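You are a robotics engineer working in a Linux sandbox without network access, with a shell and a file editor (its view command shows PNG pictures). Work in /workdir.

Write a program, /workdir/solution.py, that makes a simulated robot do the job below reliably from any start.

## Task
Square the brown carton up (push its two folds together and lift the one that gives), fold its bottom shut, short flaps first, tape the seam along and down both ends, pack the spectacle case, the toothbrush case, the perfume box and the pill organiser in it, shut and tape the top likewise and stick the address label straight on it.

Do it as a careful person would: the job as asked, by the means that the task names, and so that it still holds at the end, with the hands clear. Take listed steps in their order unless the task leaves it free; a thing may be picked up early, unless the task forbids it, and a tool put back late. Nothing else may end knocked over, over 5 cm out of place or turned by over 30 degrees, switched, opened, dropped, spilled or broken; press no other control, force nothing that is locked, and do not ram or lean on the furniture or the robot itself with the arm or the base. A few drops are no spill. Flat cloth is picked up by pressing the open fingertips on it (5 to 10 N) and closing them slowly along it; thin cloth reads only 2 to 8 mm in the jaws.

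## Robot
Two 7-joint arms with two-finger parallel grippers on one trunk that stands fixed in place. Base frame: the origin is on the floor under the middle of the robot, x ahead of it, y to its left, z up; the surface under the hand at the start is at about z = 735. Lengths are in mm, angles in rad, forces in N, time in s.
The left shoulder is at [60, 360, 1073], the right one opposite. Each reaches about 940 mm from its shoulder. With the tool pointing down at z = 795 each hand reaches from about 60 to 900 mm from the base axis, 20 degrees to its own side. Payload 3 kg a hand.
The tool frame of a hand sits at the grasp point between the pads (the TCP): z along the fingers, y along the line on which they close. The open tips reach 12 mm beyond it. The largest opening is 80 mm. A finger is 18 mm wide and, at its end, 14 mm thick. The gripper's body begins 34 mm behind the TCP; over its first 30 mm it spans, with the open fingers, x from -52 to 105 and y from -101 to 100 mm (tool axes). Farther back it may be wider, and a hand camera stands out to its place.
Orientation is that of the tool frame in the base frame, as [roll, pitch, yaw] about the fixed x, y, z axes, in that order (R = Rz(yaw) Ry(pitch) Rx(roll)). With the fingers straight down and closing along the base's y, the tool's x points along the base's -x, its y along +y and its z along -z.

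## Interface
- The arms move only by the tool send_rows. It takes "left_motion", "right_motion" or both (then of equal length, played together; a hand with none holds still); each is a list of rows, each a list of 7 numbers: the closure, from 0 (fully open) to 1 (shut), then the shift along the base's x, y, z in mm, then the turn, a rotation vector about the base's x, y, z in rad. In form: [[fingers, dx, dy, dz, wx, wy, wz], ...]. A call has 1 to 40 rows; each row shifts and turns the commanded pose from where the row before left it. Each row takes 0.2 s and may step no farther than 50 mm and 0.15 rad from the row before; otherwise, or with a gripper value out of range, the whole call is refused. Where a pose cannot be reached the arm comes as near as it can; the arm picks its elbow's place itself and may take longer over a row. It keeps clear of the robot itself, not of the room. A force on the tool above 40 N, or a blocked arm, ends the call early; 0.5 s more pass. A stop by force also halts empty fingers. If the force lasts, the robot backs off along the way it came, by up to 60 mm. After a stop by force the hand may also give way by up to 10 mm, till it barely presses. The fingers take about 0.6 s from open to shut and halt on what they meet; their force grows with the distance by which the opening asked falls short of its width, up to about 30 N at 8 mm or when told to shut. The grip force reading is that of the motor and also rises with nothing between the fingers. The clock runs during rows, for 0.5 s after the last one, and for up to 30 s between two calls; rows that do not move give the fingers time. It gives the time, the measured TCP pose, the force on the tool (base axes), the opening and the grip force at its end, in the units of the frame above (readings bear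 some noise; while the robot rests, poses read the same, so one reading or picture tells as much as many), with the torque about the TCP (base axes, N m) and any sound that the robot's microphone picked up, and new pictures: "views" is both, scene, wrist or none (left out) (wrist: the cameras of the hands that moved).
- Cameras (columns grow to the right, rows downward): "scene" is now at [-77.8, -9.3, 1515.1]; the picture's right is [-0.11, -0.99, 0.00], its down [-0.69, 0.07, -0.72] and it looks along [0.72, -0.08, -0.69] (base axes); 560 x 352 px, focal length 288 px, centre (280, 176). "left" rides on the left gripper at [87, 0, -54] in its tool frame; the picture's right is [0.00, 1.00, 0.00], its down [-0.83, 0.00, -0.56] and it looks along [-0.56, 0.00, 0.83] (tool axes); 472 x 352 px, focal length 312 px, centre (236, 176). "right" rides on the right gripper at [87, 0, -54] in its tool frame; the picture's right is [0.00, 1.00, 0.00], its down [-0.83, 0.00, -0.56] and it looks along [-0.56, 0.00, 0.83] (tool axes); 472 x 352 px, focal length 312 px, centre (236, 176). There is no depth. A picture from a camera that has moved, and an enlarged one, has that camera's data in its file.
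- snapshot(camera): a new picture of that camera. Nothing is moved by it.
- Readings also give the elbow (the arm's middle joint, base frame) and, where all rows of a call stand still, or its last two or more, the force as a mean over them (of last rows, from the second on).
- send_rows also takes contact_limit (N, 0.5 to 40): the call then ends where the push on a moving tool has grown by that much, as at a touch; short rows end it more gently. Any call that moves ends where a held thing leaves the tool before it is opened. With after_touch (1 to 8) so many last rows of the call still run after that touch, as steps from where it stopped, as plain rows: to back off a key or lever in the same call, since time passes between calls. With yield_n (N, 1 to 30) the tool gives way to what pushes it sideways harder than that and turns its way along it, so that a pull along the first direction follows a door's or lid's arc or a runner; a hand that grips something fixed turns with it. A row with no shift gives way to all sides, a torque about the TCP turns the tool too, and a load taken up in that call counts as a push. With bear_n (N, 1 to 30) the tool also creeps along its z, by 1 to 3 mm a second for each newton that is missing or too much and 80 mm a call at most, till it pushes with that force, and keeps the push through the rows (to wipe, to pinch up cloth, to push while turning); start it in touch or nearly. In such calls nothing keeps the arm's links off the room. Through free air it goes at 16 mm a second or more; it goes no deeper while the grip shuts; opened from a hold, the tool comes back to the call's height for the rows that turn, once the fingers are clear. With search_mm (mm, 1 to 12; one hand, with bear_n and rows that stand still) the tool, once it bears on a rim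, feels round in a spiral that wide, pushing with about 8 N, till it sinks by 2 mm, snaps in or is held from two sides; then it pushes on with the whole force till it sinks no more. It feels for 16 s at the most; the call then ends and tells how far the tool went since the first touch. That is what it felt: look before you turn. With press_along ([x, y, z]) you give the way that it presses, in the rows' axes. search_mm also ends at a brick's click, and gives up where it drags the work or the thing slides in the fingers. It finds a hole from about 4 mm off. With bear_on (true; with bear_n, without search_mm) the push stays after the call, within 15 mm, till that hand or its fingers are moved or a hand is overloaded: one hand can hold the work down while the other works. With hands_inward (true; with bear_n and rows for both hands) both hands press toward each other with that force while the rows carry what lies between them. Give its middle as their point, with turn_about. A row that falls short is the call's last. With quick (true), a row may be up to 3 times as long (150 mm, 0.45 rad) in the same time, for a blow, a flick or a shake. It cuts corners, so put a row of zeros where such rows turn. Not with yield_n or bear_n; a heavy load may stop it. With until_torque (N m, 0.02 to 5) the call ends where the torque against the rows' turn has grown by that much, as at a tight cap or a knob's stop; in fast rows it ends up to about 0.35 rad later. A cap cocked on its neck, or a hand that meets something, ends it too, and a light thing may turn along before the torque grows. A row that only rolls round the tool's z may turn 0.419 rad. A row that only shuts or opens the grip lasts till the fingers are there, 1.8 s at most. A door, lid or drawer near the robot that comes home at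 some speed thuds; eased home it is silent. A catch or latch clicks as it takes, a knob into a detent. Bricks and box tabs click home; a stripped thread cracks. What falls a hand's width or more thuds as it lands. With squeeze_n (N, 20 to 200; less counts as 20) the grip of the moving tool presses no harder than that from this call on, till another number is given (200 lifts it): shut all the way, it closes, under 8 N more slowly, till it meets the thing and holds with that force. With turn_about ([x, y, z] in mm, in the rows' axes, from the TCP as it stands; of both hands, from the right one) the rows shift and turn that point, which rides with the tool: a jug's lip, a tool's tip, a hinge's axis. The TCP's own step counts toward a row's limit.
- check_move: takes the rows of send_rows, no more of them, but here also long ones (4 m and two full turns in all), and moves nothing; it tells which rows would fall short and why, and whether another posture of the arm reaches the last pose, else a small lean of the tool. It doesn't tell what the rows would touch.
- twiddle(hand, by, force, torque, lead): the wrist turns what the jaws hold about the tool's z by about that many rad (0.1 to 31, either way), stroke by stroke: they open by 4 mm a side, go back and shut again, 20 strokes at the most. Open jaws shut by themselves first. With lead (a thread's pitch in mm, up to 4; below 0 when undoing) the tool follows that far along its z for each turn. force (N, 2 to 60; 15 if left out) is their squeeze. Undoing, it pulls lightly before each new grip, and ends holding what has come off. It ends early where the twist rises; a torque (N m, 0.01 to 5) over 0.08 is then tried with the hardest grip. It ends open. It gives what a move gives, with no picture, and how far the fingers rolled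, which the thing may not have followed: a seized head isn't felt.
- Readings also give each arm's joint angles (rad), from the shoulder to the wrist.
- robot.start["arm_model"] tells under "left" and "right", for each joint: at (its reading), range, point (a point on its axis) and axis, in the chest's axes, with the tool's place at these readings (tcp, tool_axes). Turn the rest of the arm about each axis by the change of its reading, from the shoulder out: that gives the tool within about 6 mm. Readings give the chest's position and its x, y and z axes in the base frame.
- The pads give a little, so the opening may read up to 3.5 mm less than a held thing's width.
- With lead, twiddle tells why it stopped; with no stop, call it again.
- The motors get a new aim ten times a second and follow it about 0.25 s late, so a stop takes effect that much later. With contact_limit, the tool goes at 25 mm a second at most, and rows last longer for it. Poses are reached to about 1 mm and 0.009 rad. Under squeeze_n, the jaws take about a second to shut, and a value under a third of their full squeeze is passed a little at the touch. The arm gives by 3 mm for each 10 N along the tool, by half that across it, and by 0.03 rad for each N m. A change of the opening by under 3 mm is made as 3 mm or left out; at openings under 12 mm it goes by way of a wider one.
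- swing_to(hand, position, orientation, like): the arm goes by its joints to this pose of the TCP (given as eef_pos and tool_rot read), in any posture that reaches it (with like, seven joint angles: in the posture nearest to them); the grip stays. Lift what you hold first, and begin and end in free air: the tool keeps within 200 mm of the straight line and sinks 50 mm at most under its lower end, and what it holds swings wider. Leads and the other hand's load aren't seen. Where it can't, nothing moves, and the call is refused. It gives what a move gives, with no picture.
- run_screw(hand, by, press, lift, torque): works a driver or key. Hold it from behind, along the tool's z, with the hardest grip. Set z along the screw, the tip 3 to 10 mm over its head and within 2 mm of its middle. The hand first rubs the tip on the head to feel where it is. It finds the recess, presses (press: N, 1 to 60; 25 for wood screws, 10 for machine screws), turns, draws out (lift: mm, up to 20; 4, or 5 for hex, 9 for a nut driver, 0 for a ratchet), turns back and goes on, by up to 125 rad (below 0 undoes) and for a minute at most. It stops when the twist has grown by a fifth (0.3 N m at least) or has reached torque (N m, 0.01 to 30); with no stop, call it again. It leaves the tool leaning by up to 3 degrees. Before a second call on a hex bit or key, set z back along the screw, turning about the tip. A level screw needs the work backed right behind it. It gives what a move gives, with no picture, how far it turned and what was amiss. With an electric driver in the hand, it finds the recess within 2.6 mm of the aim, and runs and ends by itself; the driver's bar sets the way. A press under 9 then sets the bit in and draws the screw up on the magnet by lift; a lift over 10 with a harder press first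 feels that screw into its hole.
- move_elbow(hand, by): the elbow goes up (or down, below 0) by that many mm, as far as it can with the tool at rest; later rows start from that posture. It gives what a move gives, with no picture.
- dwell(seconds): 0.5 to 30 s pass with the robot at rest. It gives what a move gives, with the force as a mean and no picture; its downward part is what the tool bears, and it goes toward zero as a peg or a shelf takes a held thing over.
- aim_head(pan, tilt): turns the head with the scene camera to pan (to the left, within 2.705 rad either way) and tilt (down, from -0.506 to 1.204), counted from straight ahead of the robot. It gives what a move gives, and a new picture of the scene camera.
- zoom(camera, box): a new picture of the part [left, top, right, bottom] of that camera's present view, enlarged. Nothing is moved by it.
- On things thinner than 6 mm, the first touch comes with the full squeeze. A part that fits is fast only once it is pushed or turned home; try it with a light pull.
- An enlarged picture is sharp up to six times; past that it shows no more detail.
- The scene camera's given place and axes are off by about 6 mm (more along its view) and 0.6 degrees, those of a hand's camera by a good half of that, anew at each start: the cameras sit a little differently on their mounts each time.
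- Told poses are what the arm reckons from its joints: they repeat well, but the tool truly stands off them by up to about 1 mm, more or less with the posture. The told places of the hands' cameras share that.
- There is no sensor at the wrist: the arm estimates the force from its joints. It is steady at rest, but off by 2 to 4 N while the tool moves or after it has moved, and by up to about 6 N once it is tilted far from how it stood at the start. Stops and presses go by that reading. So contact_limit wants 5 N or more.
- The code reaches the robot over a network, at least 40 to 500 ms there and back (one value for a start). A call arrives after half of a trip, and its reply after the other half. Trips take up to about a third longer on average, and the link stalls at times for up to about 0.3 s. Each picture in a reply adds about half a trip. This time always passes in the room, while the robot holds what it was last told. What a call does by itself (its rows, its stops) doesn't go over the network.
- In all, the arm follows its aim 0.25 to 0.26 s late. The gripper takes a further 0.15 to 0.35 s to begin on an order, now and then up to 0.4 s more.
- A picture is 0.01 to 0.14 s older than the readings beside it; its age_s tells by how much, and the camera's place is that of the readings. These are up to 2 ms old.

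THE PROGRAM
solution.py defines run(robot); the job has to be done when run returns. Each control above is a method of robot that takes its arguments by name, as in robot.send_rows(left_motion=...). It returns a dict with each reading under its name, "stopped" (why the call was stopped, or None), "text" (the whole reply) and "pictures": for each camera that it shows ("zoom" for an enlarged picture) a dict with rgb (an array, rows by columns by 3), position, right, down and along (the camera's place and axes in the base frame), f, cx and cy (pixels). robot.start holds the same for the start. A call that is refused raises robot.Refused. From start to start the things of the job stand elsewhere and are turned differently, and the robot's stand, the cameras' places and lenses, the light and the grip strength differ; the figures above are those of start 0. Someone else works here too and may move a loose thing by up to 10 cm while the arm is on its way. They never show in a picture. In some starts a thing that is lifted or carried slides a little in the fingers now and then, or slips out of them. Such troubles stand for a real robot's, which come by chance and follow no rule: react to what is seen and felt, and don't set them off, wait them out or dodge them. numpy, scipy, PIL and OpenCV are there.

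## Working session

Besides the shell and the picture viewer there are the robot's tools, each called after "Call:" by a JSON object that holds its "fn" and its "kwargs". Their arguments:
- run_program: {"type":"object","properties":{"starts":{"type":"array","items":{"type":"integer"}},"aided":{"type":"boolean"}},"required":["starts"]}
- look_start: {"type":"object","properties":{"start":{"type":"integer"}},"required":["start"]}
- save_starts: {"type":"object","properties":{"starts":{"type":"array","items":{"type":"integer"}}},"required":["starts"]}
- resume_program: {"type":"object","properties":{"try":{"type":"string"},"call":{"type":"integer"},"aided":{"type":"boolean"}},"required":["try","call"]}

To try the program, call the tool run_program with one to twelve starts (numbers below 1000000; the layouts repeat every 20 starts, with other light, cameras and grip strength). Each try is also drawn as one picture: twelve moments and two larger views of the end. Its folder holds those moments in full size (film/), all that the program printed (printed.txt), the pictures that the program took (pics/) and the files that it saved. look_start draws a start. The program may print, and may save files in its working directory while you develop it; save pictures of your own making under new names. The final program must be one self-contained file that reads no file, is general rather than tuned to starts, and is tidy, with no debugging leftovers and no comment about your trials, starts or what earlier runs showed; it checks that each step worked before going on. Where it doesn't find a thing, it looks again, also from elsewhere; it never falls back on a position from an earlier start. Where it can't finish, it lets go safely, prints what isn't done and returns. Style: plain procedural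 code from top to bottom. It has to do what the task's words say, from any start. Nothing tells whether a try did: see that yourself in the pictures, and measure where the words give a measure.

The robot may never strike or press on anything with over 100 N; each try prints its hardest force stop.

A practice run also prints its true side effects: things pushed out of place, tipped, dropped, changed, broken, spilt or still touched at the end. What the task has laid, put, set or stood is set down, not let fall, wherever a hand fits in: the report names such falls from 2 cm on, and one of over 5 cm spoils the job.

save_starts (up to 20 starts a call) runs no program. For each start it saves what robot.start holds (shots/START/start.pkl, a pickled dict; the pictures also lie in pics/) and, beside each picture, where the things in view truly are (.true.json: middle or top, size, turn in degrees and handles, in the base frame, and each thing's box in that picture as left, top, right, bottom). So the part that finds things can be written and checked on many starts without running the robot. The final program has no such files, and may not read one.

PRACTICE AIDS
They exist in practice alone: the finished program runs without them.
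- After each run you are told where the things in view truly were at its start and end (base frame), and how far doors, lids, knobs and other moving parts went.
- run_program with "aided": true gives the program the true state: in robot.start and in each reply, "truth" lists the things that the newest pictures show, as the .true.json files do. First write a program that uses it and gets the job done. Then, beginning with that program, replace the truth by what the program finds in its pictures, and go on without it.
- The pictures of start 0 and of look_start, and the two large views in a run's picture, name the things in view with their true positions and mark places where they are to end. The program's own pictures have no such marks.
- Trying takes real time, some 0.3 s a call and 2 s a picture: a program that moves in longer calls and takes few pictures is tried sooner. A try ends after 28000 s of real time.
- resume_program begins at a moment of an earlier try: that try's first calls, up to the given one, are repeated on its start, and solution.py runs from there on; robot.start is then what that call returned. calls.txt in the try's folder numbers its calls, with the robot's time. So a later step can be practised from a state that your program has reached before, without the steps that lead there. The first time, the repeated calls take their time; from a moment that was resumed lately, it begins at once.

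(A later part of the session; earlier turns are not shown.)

Call:
{"fn": "run_program", "kwargs": {"starts": [68,69,70,71,72,73,74,75,76,77]}}

```text
start 68: the program ran to its end; ended at 1163 s after 552 calls; force stops 0; side effects: none; picture: runs/114_start68/film.png
truly, at the start (base frame, mm): brown carton middle [750.0, -22.0, 737.0], turned -89.0 degrees; spectacle case middle [754.0, 335.0, 752.0], turned -20.0 degrees; brown carton inside top [706.0, -23.0, 823.0], turned -89.0 degrees; toothbrush case middle [756.0, -414.0, 748.0], turned -89.0 degrees; perfume box middle [745.0, 177.0, 753.0], turned -102.0 degrees; pill organiser middle [652.0, -378.0, 746.0], turned -102.0 degrees; address label middle [908.0, 299.0, 810.0], turned -73.0 degrees; brown carton back bottom flap middle [660.0, -194.0, 747.0], turned to 0.0 degrees (shut 90.0, open 0.0); brown carton back wall middle [754.0, -191.0, 747.0], turned to 178.0 degrees (shut 90.0, open 0.0); brown carton front bottom flap middle [656.0, -24.0, 737.0], turned to 0.0 degrees (shut 90.0, open 0.0); brown carton left bottom flap middle [659.0, 11.0, 744.0], turned to 0.0 degrees (shut 90.0, open 0.0); brown carton back top flap middle [848.0, -189.0, 747.0], turned to 0.0 degrees (shut 90.0, open 0.0); brown carton left wall middle [749.0, 13.0, 744.0], turned to 2.0 degrees (shut 90.0, open 0.0); brown carton front top flap middle [844.0, -19.0, 737.0], turned to 0.0 degrees (shut 90.0, open 0.0); brown carton left top flap middle [839.0, 16.0, 744.0], turned to 0.0 degrees (shut 90.0, open 0.0)
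truly, at the end (base frame, mm): brown carton middle [756.0, -28.0, 787.0], turned -53.0 degrees; address label middle [651.0, -106.0, 840.0], turned -143.0 degrees
truly, parts that move: brown carton back bottom flap turns from 90 (shut) to 0 (open) degrees: 0 at the start, -0.5 to 90.3 on the way, 90 at the end; brown carton back wall turns from 90 (shut) to 0 (open) degrees: 178 at the start, 50.9 to 178 on the way, 90.3 at the end; brown carton front bottom flap turns from 90 (shut) to 0 (open) degrees: 0 at the start, -1.4 to 90.3 on the way, 90 at the end; brown carton left bottom flap turns from 90 (shut) to 0 (open) degrees: 0 at the start, 0 to 96.9 on the way, 89.7 at the end; brown carton back top flap turns from 90 (shut) to 0 (open) degrees: 0 at the start, -71.6 to 90.3 on the way, 90.2 at the end; brown carton left wall turns from 90 (shut) to 0 (open) degrees: 2 at the start, 2 to 129.1 on the way, 89.7 at the end; brown carton front top flap turns from 90 (shut) to 0 (open) degrees: 0 at the start, -70 to 90.3 on the way, 90.2 at the end; brown carton left top flap turns from 90 (shut) to 0 (open) degrees: 0 at the start, 0 to 93.4 on the way, 89.9 at the end
The carton is packed, taped and labelled.

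start 69: the program ran to its end; ended at 1129 s after 502 calls; force stops 0; side effects: none; picture: runs/114_start69/film.png
truly, at the start (base frame, mm): spectacle case middle [595.0, 297.0, 752.0], turned -89.0 degrees; brown carton inside top [692.0, 53.0, 823.0], turned -90.0 degrees; toothbrush case middle [692.0, -372.0, 748.0], turned -92.0 degrees; perfume box middle [735.0, 301.0, 753.0], turned 102.0 degrees; pill organiser middle [617.0, -357.0, 746.0], turned -93.0 degrees; address label middle [837.0, 313.0, 810.0], turned -90.0 degrees; brown carton back bottom flap middle [643.0, -117.0, 747.0], turned to 0.0 degrees (shut 90.0, open 0.0); brown carton back wall middle [737.0, -117.0, 747.0], turned to 178.0 degrees (shut 90.0, open 0.0); brown carton back top flap middle [831.0, -117.0, 747.0], turned to 0.0 degrees (shut 90.0, open 0.0); brown carton front bottom flap middle [643.0, 53.0, 737.0], turned to 0.0 degrees (shut 90.0, open 0.0); brown carton left bottom flap middle [647.0, 88.0, 744.0], turned to 0.0 degrees (shut 90.0, open 0.0); brown carton left wall middle [737.0, 88.0, 744.0], turned to 2.0 degrees (shut 90.0, open 0.0); red tape gun middle [846.0, -396.0, 764.0], turned -80.0 degrees; brown carton front top flap middle [831.0, 53.0, 737.0], turned to 0.0 degrees (shut 90.0, open 0.0)
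truly, at the end (base frame, mm): brown carton middle [755.0, 27.0, 787.0], turned -50.0 degrees; address label middle [654.0, -56.0, 840.0], turned -140.0 degrees
truly, parts that move: brown carton back bottom flap turns from 90 (shut) to 0 (open) degrees: 0 at the start, -0.4 to 90.3 on the way, 90 at the end; brown carton back wall turns from 90 (shut) to 0 (open) degrees: 178 at the start, 50.5 to 178 on the way, 90.2 at the end; brown carton back top flap turns from 90 (shut) to 0 (open) degrees: 0 at the start, -72.7 to 90.3 on the way, 90.2 at the end; brown carton front bottom flap turns from 90 (shut) to 0 (open) degrees: 0 at the start, -1.5 to 90.3 on the way, 90 at the end; brown carton left bottom flap turns from 90 (shut) to 0 (open) degrees: 0 at the start, 0 to 99.1 on the way, 89.7 at the end; brown carton left wall turns from 90 (shut) to 0 (open) degrees: 2 at the start, 2 to 129.5 on the way, 89.8 at the end; brown carton front top flap turns from 90 (shut) to 0 (open) degrees: 0 at the start, -70.8 to 90.3 on the way, 90.2 at the end; brown carton left top flap turns from 90 (shut) to 0 (open) degrees: 0 at the start, -0.3 to 95.4 on the way, 89.9 at the end
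Trying again, because a move was stopped: stopped in row 8 (right hand): the held thing left the tool; the commanded pose is now the measured one
The carton is packed, taped and labelled.

start 70: the program ran to its end; ended at 732 s after 391 calls; force stops 0; side effects: lp glasses was dropped, not set down; spectacle case was let fall 10 cm into its place; picture: runs/114_start70/film.png
truly, at the start (base frame, mm): brown carton middle [691.0, -17.0, 737.0], turned -85.0 degrees; spectacle case middle [685.0, 354.0, 752.0], turned 160.0 degrees; brown carton inside top [647.0, -21.0, 823.0], turned -85.0 degrees; toothbrush case middle [740.0, -427.0, 748.0], turned -84.0 degrees; perfume box middle [740.0, 189.0, 753.0], turned 49.0 degrees; pill organiser middle [671.0, -442.0, 746.0], turned -92.0 degrees; address label middle [901.0, 306.0, 810.0], turned -96.0 degrees; brown carton back bottom flap middle [611.0, -194.0, 747.0], turned to 0.0 degrees (shut 90.0, open 0.0); brown carton left bottom flap middle [598.0, 10.0, 744.0], turned to 0.0 degrees (shut 90.0, open 0.0); brown carton front bottom flap middle [597.0, -25.0, 737.0], turned to 0.0 degrees (shut 90.0, open 0.0); brown carton back wall middle [705.0, -187.0, 747.0], turned to 178.0 degrees (shut 90.0, open 0.0); brown carton left wall middle [688.0, 18.0, 744.0], turned to 2.0 degrees (shut 90.0, open 0.0); brown carton left top flap middle [778.0, 25.0, 744.0], turned to 0.0 degrees (shut 90.0, open 0.0); brown carton back top flap middle [798.0, -179.0, 747.0], turned to 0.0 degrees (shut 90.0, open 0.0)
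truly, at the end (base frame, mm): brown carton middle [750.0, -68.0, 787.0], turned -122.0 degrees; spectacle case middle [680.0, 370.0, 761.0], turned 119.0 degrees; brown carton inside top [677.0, -22.0, 743.0], turned -122.0 degrees; toothbrush case middle [740.0, -447.0, 748.0], turned -84.0 degrees; perfume box middle [740.0, 189.0, 753.0], turned 49.0 degrees; pill organiser middle [671.0, -442.0, 746.0], turned -92.0 degrees; address label middle [901.0, 306.0, 810.0], turned -96.0 degrees
truly, parts that move: brown carton back bottom flap turns from 90 (shut) to 0 (open) degrees: 0 at the start, -1.6 to 90.3 on the way, 90.2 at the end; brown carton left bottom flap turns from 90 (shut) to 0 (open) degrees: 0 at the start, 0 to 97.3 on the way, 89.9 at the end; brown carton front bottom flap turns from 90 (shut) to 0 (open) degrees: 0 at the start, -0.9 to 90.3 on the way, 90.2 at the end; brown carton back wall turns from 90 (shut) to 0 (open) degrees: 178 at the start, 50.4 to 178 on the way, 90.2 at the end; brown carton left wall turns from 90 (shut) to 0 (open) degrees: 2 at the start, 2 to 129.6 on the way, 89.8 at the end; brown carton left top flap turns from 90 (shut) to 0 (open) degrees: 0 at the start, 0 to 0 on the way, 0 at the end; brown carton back top flap turns from 90 (shut) to 0 (open) degrees: 0 at the start, -69.8 to 2.2 on the way, -60.2 at the end; brown carton front top flap turns from 90 (shut) to 0 (open) degrees: 0 at the start, -65 to 1.6 on the way, -65 at the end
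Trying again, because a move was stopped: stopped in row 4 (left hand): the held thing left the tool; the commanded pose is now the measured one
Trying again, because the spectacle case does not keep still
Trying again, because the spectacle case does not keep still
Stopping, because the spectacle case does not keep still
Not done: pack the spectacle case; pack the perfume box; pack the toothbrush case; pack the pill organiser; fold the top shut; tape the top; lay the label on; press the label down straight

start 71: the program ran to its end; ended at 945 s after 518 calls; force stops 0; side effects: none; picture: runs/114_start71/film.png
truly, at the start (base frame, mm): brown carton middle [681.0, 51.0, 737.0], turned -87.0 degrees; spectacle case middle [734.0, 364.0, 752.0], turned 178.0 degrees; brown carton inside top [637.0, 49.0, 823.0], turned -87.0 degrees; toothbrush case middle [699.0, -358.0, 748.0], turned -94.0 degrees; perfume box middle [700.0, 249.0, 753.0], turned -137.0 degrees; pill organiser middle [641.0, -369.0, 746.0], turned -93.0 degrees; address label middle [870.0, 265.0, 810.0], turned -78.0 degrees; brown carton left bottom flap middle [589.0, 81.0, 744.0], turned to 0.0 degrees (shut 90.0, open 0.0); brown carton back bottom flap middle [597.0, -124.0, 747.0], turned to 0.0 degrees (shut 90.0, open 0.0); brown carton front bottom flap middle [588.0, 46.0, 737.0], turned to 0.0 degrees (shut 90.0, open 0.0); brown carton left wall middle [679.0, 86.0, 744.0], turned to 2.0 degrees (shut 90.0, open 0.0); brown carton back wall middle [691.0, -118.0, 747.0], turned to 178.0 degrees (shut 90.0, open 0.0); brown carton left top flap middle [769.0, 92.0, 744.0], turned to 0.0 degrees (shut 90.0, open 0.0); brown carton back top flap middle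 [785.0, -113.0, 747.0], turned to 0.0 degrees (shut 90.0, open 0.0); brown carton front top flap middle [775.0, 57.0, 737.0], turned to 0.0 degrees (shut 90.0, open 0.0); red tape gun middle [817.0, -394.0, 764.0], turned -89.0 degrees
truly, at the end (base frame, mm): brown carton middle [754.0, 28.0, 787.0], turned -50.0 degrees; address label middle [657.0, -58.0, 840.0], turned -140.0 degrees
truly, parts that move: brown carton left bottom flap turns from 90 (shut) to 0 (open) degrees: 0 at the start, 0 to 97 on the way, 89.7 at the end; brown carton back bottom flap turns from 90 (shut) to 0 (open) degrees: 0 at the start, -0.9 to 90.3 on the way, 90 at the end; brown carton front bottom flap turns from 90 (shut) to 0 (open) degrees: 0 at the start, -1.1 to 90.3 on the way, 90 at the end; brown carton left wall turns from 90 (shut) to 0 (open) degrees: 2 at the start, 2 to 129.2 on the way, 89.8 at the end; brown carton back wall turns from 90 (shut) to 0 (open) degrees: 178 at the start, 50.8 to 178 on the way, 90.2 at the end; brown carton left top flap turns from 90 (shut) to 0 (open) degrees: 0 at the start, -0.2 to 94.8 on the way, 89.9 at the end; brown carton back top flap turns from 90 (shut) to 0 (open) degrees: 0 at the start, -71 to 90.3 on the way, 90.2 at the end; brown carton front top flap turns from 90 (shut) to 0 (open) degrees: 0 at the start, -71.1 to 90.3 on the way, 90.2 at the end
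The carton is packed, taped and labelled.

start 72: the program ran to its end; ended at 956 s after 519 calls; force stops 0; side effects: none; picture: runs/114_start72/film.png
truly, at the start (base frame, mm): brown carton middle [739.0, 56.0, 737.0], turned -95.0 degrees; spectacle case middle [617.0, 334.0, 752.0], turned 74.0 degrees; brown carton inside top [695.0, 61.0, 823.0], turned -95.0 degrees; toothbrush case middle [646.0, -363.0, 748.0], turned -89.0 degrees; perfume box middle [715.0, 367.0, 753.0], turned 70.0 degrees; pill organiser middle [583.0, -393.0, 746.0], turned -78.0 degrees; address label middle [808.0, 271.0, 810.0], turned -99.0 degrees; brown carton back bottom flap middle [629.0, -104.0, 747.0], turned to 0.0 degrees (shut 90.0, open 0.0); brown carton left bottom flap middle [653.0, 100.0, 744.0], turned to 0.0 degrees (shut 90.0, open 0.0); brown carton back wall middle [723.0, -113.0, 747.0], turned to 178.0 degrees (shut 90.0, open 0.0); brown carton front bottom flap middle [646.0, 65.0, 737.0], turned to 0.0 degrees (shut 90.0, open 0.0); brown carton left wall middle [742.0, 91.0, 744.0], turned to 2.0 degrees (shut 90.0, open 0.0); label feeder middle [834.0, 267.0, 772.0], turned -99.0 degrees; brown carton back top flap middle [816.0, -122.0, 747.0], turned to 0.0 degrees (shut 90.0, open 0.0)
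truly, at the end (base frame, mm): brown carton middle [725.0, 11.0, 787.0], turned -50.0 degrees; address label middle [624.0, -73.0, 840.0], turned -140.0 degrees
truly, parts that move: brown carton back bottom flap turns from 90 (shut) to 0 (open) degrees: 0 at the start, -0.5 to 90.3 on the way, 90 at the end; brown carton left bottom flap turns from 90 (shut) to 0 (open) degrees: 0 at the start, 0 to 96.8 on the way, 89.7 at the end; brown carton back wall turns from 90 (shut) to 0 (open) degrees: 178 at the start, 50.5 to 178 on the way, 90.1 at the end; brown carton front bottom flap turns from 90 (shut) to 0 (open) degrees: 0 at the start, -1.4 to 90.3 on the way, 90 at the end; brown carton left wall turns from 90 (shut) to 0 (open) degrees: 2 at the start, 2 to 129.5 on the way, 89.9 at the end; brown carton back top flap turns from 90 (shut) to 0 (open) degrees: 0 at the start, -70 to 90.3 on the way, 90.2 at the end; brown carton left top flap turns from 90 (shut) to 0 (open) degrees: 0 at the start, -0.1 to 95.9 on the way, 89.9 at the end; brown carton front top flap turns from 90 (shut) to 0 (open) degrees: 0 at the start, -71.4 to 90.3 on the way, 90.2 at the end
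The carton is packed, taped and labelled.

start 73: the program ran to its end; ended at 980 s after 437 calls; force stops 0; side effects: none; picture: runs/114_start73/film.png
truly, at the start (base frame, mm): brown carton middle [737.0, -147.0, 737.0], turned -90.0 degrees; spectacle case middle [622.0, 113.0, 752.0], turned -88.0 degrees; brown carton inside top [692.0, -147.0, 823.0], turned -90.0 degrees; toothbrush case middle [694.0, -624.0, 748.0], turned -83.0 degrees; perfume box middle [723.0, 136.0, 753.0], turned 121.0 degrees; pill organiser middle [632.0, -601.0, 746.0], turned 93.0 degrees; address label middle [837.0, 113.0, 810.0], turned -90.0 degrees; brown carton back bottom flap middle [643.0, -317.0, 747.0], turned to 0.0 degrees (shut 90.0, open 0.0); brown carton left bottom flap middle [647.0, -112.0, 744.0], turned to 0.0 degrees (shut 90.0, open 0.0); brown carton front bottom flap middle [643.0, -147.0, 737.0], turned to 0.0 degrees (shut 90.0, open 0.0); brown carton back wall middle [737.0, -317.0, 747.0], turned to 178.0 degrees (shut 90.0, open 0.0); brown carton left wall middle [737.0, -112.0, 744.0], turned to 2.0 degrees (shut 90.0, open 0.0)
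truly, at the end (base frame, mm): brown carton middle [753.0, -48.0, 787.0], turned -56.0 degrees; spectacle case middle [713.0, -71.0, 759.0], turned -63.0 degrees; brown carton inside top [681.0, -96.0, 743.0], turned -56.0 degrees; toothbrush case middle [707.0, -64.0, 789.0], turned 124.0 degrees; perfume box middle [645.0, -130.0, 759.0], turned 124.0 degrees; address label middle [837.0, 113.0, 810.0], turned -90.0 degrees
truly, parts that move: brown carton back bottom flap turns from 90 (shut) to 0 (open) degrees: 0 at the start, -0.8 to 90.3 on the way, 90 at the end; brown carton left bottom flap turns from 90 (shut) to 0 (open) degrees: 0 at the start, 0 to 99.4 on the way, 89.7 at the end; brown carton front bottom flap turns from 90 (shut) to 0 (open) degrees: 0 at the start, -1.3 to 90.3 on the way, 90 at the end; brown carton back wall turns from 90 (shut) to 0 (open) degrees: 178 at the start, 67.7 to 178 on the way, 90.2 at the end; brown carton left wall turns from 90 (shut) to 0 (open) degrees: 2 at the start, 2 to 112.3 on the way, 89.8 at the end; brown carton left top flap turns from 90 (shut) to 0 (open) degrees: 0 at the start, 0 to 94.4 on the way, 90 at the end; brown carton front top flap turns from 90 (shut) to 0 (open) degrees: 0 at the start, -64.1 to 90.3 on the way, 90.3 at the end; brown carton right bottom flap turns from 90 (shut) to 0 (open) degrees: -0 at the start, -0 to 93.4 on the way, 89.7 at the end
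Trying again, because a swing was stopped: stopped (right hand): the held thing left the tool; the commanded pose is now the measured one
Trying again, because out of the reach of the right arm
Trying again, because out of the reach of the right arm
Stopping, because out of the reach of the right arm
Not done: tape the top; lay the label on; press the label down straight

start 74: the program ran to its end; ended at 914 s after 500 calls; force stops 0; side effects: none; picture: runs/114_start74/film.png
truly, at the start (base frame, mm): brown carton middle [713.0, -28.0, 737.0], turned -93.0 degrees; spectacle case middle [615.0, 276.0, 752.0], turned 95.0 degrees; brown carton inside top [668.0, -26.0, 823.0], turned -93.0 degrees; toothbrush case middle [673.0, -465.0, 748.0], turned -82.0 degrees; perfume box middle [703.0, 228.0, 753.0], turned -72.0 degrees; pill organiser middle [591.0, -396.0, 746.0], turned 77.0 degrees; address label middle [814.0, 200.0, 810.0], turned -93.0 degrees; brown carton back bottom flap middle [611.0, -193.0, 747.0], turned to 0.0 degrees (shut 90.0, open 0.0); brown carton back wall middle [705.0, -197.0, 747.0], turned to 178.0 degrees (shut 90.0, open 0.0); brown carton back top flap middle [798.0, -202.0, 747.0], turned to 0.0 degrees (shut 90.0, open 0.0); brown carton front bottom flap middle [619.0, -23.0, 737.0], turned to 0.0 degrees (shut 90.0, open 0.0); brown carton left bottom flap middle [625.0, 12.0, 744.0], turned to 0.0 degrees (shut 90.0, open 0.0); brown carton left wall middle [714.0, 7.0, 744.0], turned to 2.0 degrees (shut 90.0, open 0.0); brown carton front top flap middle [806.0, -32.0, 737.0], turned to 0.0 degrees (shut 90.0, open 0.0); brown carton left top flap middle [804.0, 3.0, 744.0], turned to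 0.0 degrees (shut 90.0, open 0.0)
truly, at the end (base frame, mm): brown carton middle [734.0, -50.0, 787.0], turned -56.0 degrees; address label middle [622.0, -122.0, 840.0], turned -146.0 degrees
truly, parts that move: brown carton back bottom flap turns from 90 (shut) to 0 (open) degrees: 0 at the start, -0.3 to 90.3 on the way, 90 at the end; brown carton back wall turns from 90 (shut) to 0 (open) degrees: 178 at the start, 50.7 to 178 on the way, 90.2 at the end; brown carton back top flap turns from 90 (shut) to 0 (open) degrees: 0 at the start, -73 to 90.3 on the way, 90.2 at the end; brown carton front bottom flap turns from 90 (shut) to 0 (open) degrees: 0 at the start, -1.5 to 90.3 on the way, 90 at the end; brown carton left bottom flap turns from 90 (shut) to 0 (open) degrees: 0 at the start, 0 to 97.2 on the way, 89.7 at the end; brown carton left wall turns from 90 (shut) to 0 (open) degrees: 2 at the start, 2 to 129.3 on the way, 89.8 at the end; brown carton front top flap turns from 90 (shut) to 0 (open) degrees: 0 at the start, -72.5 to 90.3 on the way, 90.2 at the end; brown carton left top flap turns from 90 (shut) to 0 (open) degrees: 0 at the start, 0 to 95 on the way, 89.9 at the end
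Trying again, because a move was stopped: stopped in row 5 (right hand): the held thing left the tool; the commanded pose is now the measured one
The carton is packed, taped and labelled.

start 75: the program ran to its end; ended at 182 s after 105 calls; force stops 0; side effects: none; picture: runs/114_start75/film.png
truly, at the start (base frame, mm): brown carton middle [744.0, -39.0, 737.0], turned -85.0 degrees; spectacle case middle [770.0, 271.0, 752.0], turned 172.0 degrees; brown carton inside top [699.0, -43.0, 823.0], turned -85.0 degrees; toothbrush case middle [809.0, -458.0, 748.0], turned -89.0 degrees; perfume box middle [840.0, 164.0, 753.0], turned 66.0 degrees; pill organiser middle [714.0, -547.0, 746.0], turned -65.0 degrees; address label middle [947.0, 223.0, 810.0], turned -72.0 degrees; brown carton back bottom flap middle [665.0, -216.0, 747.0], turned to 0.0 degrees (shut 90.0, open 0.0); brown carton right bottom flap middle [672.0, -251.0, 740.0], turned to -0.0 degrees (shut 90.0, open 0.0); brown carton front bottom flap middle [650.0, -47.0, 737.0], turned to 0.0 degrees (shut 90.0, open 0.0); brown carton left bottom flap middle [651.0, -12.0, 744.0], turned to 0.0 degrees (shut 90.0, open 0.0); brown carton back wall middle [759.0, -208.0, 747.0], turned to 178.0 degrees (shut 90.0, open 0.0); brown carton left wall middle [741.0, -4.0, 744.0], turned to 2.0 degrees (shut 90.0, open 0.0); brown carton left top flap middle [830.0, 4.0, 744.0], turned to 0.0 degrees (shut 90.0, open 0.0); brown carton back top flap middle [852.0, -200.0, 747.0], turned to 0.0 degrees (shut 90.0, open 0.0); brown carton front top flap middle [837.0, -31.0, 737.0], turned to 0.0 degrees (shut 90.0, open 0.0)
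truly, at the end (base frame, mm): brown carton middle [669.0, 28.0, 871.0], turned -124.0 degrees; spectacle case middle [770.0, 271.0, 752.0], turned 172.0 degrees; brown carton inside top [741.0, -20.0, 916.0], turned -124.0 degrees; toothbrush case middle [777.0, -459.0, 748.0], turned -90.0 degrees; perfume box middle [840.0, 164.0, 753.0], turned 66.0 degrees; pill organiser middle [714.0, -547.0, 746.0], turned -65.0 degrees; address label middle [947.0, 223.0, 810.0], turned -72.0 degrees
truly, parts that move: brown carton back bottom flap turns from 90 (shut) to 0 (open) degrees: 0 at the start, 0 to 0.3 on the way, 0.3 at the end; brown carton right bottom flap turns from 90 (shut) to 0 (open) degrees: -0 at the start, -0.1 to -0 on the way, -0.1 at the end; brown carton front bottom flap turns from 90 (shut) to 0 (open) degrees: 0 at the start, -0.3 to 0.1 on the way, -0.3 at the end; brown carton left bottom flap turns from 90 (shut) to 0 (open) degrees: 0 at the start, 0 to 0 on the way, 0 at the end; brown carton back wall turns from 90 (shut) to 0 (open) degrees: 178 at the start, 82.8 to 178 on the way, 94.5 at the end; brown carton left wall turns from 90 (shut) to 0 (open) degrees: 2 at the start, 2 to 97.2 on the way, 85.5 at the end; brown carton left top flap turns from 90 (shut) to 0 (open) degrees: 0 at the start, 0 to 0 on the way, -0 at the end; brown carton back top flap turns from 90 (shut) to 0 (open) degrees: 0 at the start, -0.1 to 0.1 on the way, 0.1 at the end
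Trying again, because out of the reach of the left arm
Stopping, because out of the reach of the left arm
Not done: bend the short bottom flaps in; fold the bottom shut; tape the bottom; turn the carton over; spread the top flaps; pack the spectacle case; pack the perfume box; pack the toothbrush case; pack the pill organiser; fold the top shut; tape the top; lay the label on; press the label down straight

start 76: the program ran to its end; ended at 1005 s after 524 calls; force stops 0; side effects: none; picture: runs/114_start76/film.png
truly, at the start (base frame, mm): brown carton middle [737.0, 53.0, 737.0], turned -90.0 degrees; spectacle case middle [622.0, 313.0, 752.0], turned -88.0 degrees; brown carton inside top [692.0, 53.0, 823.0], turned -90.0 degrees; toothbrush case middle [692.0, -372.0, 748.0], turned -92.0 degrees; perfume box middle [729.0, 304.0, 753.0], turned 129.0 degrees; pill organiser middle [603.0, -428.0, 746.0], turned 126.0 degrees; address label middle [837.0, 313.0, 810.0], turned -90.0 degrees; brown carton back bottom flap middle [643.0, -117.0, 747.0], turned to 0.0 degrees (shut 90.0, open 0.0); brown carton back wall middle [737.0, -117.0, 747.0], turned to 178.0 degrees (shut 90.0, open 0.0); label feeder middle [863.0, 313.0, 772.0], turned -90.0 degrees; brown carton left bottom flap middle [647.0, 88.0, 744.0], turned to 0.0 degrees (shut 90.0, open 0.0); brown carton front bottom flap middle [643.0, 53.0, 737.0], turned to 0.0 degrees (shut 90.0, open 0.0); brown carton left wall middle [737.0, 88.0, 744.0], turned to 2.0 degrees (shut 90.0, open 0.0); brown carton back top flap middle [831.0, -117.0, 747.0], turned to 0.0 degrees (shut 90.0, open 0.0)
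truly, at the end (base frame, mm): brown carton middle [754.0, 30.0, 787.0], turned -51.0 degrees; address label middle [653.0, -54.0, 840.0], turned -140.0 degrees
truly, parts that move: brown carton back bottom flap turns from 90 (shut) to 0 (open) degrees: 0 at the start, -0.7 to 90.3 on the way, 90 at the end; brown carton back wall turns from 90 (shut) to 0 (open) degrees: 178 at the start, 50.4 to 178 on the way, 90.5 at the end; brown carton left bottom flap turns from 90 (shut) to 0 (open) degrees: 0 at the start, 0 to 98.5 on the way, 89.7 at the end; brown carton front bottom flap turns from 90 (shut) to 0 (open) degrees: 0 at the start, -1.5 to 90.3 on the way, 90 at the end; brown carton left wall turns from 90 (shut) to 0 (open) degrees: 2 at the start, 2 to 129.6 on the way, 89.5 at the end; brown carton back top flap turns from 90 (shut) to 0 (open) degrees: 0 at the start, -72.1 to 90.3 on the way, 90.2 at the end; brown carton left top flap turns from 90 (shut) to 0 (open) degrees: 0 at the start, -0.1 to 94.5 on the way, 89.9 at the end; brown carton front top flap turns from 90 (shut) to 0 (open) degrees: 0 at the start, -72.2 to 90.3 on the way, 90.2 at the end
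Trying again, because a move was stopped: stopped in row 4 (right hand): the held thing left the tool; the commanded pose is now the measured one
Trying again, because a swing was stopped: stopped (right hand): the held thing left the tool; the commanded pose is now the measured one
The carton is packed, taped and labelled.

start 77: the program ran to its end; ended at 907 s after 517 calls; force stops 0; side effects: none; picture: runs/114_start77/film.png
truly, at the start (base frame, mm): brown carton middle [671.0, 37.0, 737.0], turned -75.0 degrees; spectacle case middle [600.0, 315.0, 752.0], turned -87.0 degrees; brown carton inside top [628.0, 25.0, 823.0], turned -75.0 degrees; toothbrush case middle [694.0, -362.0, 748.0], turned -98.0 degrees; perfume box middle [745.0, 358.0, 753.0], turned -38.0 degrees; pill organiser middle [601.0, -351.0, 746.0], turned -98.0 degrees; address label middle [886.0, 332.0, 810.0], turned -92.0 degrees; brown carton back bottom flap middle [623.0, -151.0, 747.0], turned to 0.0 degrees (shut 90.0, open 0.0); brown carton back wall middle [714.0, -128.0, 747.0], turned to 178.0 degrees (shut 90.0, open 0.0); brown carton back top flap middle [805.0, -104.0, 747.0], turned to 0.0 degrees (shut 90.0, open 0.0); brown carton front bottom flap middle [580.0, 13.0, 737.0], turned to 0.0 degrees (shut 90.0, open 0.0); brown carton left bottom flap middle [575.0, 48.0, 744.0], turned to 0.0 degrees (shut 90.0, open 0.0); brown carton left wall middle [662.0, 71.0, 744.0], turned to 2.0 degrees (shut 90.0, open 0.0); brown carton front top flap middle [762.0, 61.0, 737.0], turned to 0.0 degrees (shut 90.0, open 0.0); brown carton left top flap middle [749.0, 94.0, 744.0], turned to 0.0 degrees (shut 90.0, open 0.0); red tape gun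 middle [871.0, -427.0, 764.0], turned -81.0 degrees
truly, at the end (base frame, mm): brown carton middle [758.0, 19.0, 787.0], turned -54.0 degrees; address label middle [651.0, -60.0, 840.0], turned -144.0 degrees
truly, parts that move: brown carton back bottom flap turns from 90 (shut) to 0 (open) degrees: 0 at the start, -0.2 to 90.3 on the way, 90 at the end; brown carton back wall turns from 90 (shut) to 0 (open) degrees: 178 at the start, 50.3 to 178 on the way, 90.2 at the end; brown carton back top flap turns from 90 (shut) to 0 (open) degrees: 0 at the start, -71.4 to 90.3 on the way, 90.2 at the end; brown carton front bottom flap turns from 90 (shut) to 0 (open) degrees: 0 at the start, -1 to 90.3 on the way, 90 at the end; brown carton left bottom flap turns from 90 (shut) to 0 (open) degrees: 0 at the start, 0 to 97.7 on the way, 89.7 at the end; brown carton left wall turns from 90 (shut) to 0 (open) degrees: 2 at the start, 2 to 129.7 on the way, 89.8 at the end; brown carton front top flap turns from 90 (shut) to 0 (open) degrees: 0 at the start, -70.1 to 90.3 on the way, 90.2 at the end; brown carton left top flap turns from 90 (shut) to 0 (open) degrees: 0 at the start, -0.1 to 93.8 on the way, 89.9 at the end
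The carton is packed, taped and labelled.
```

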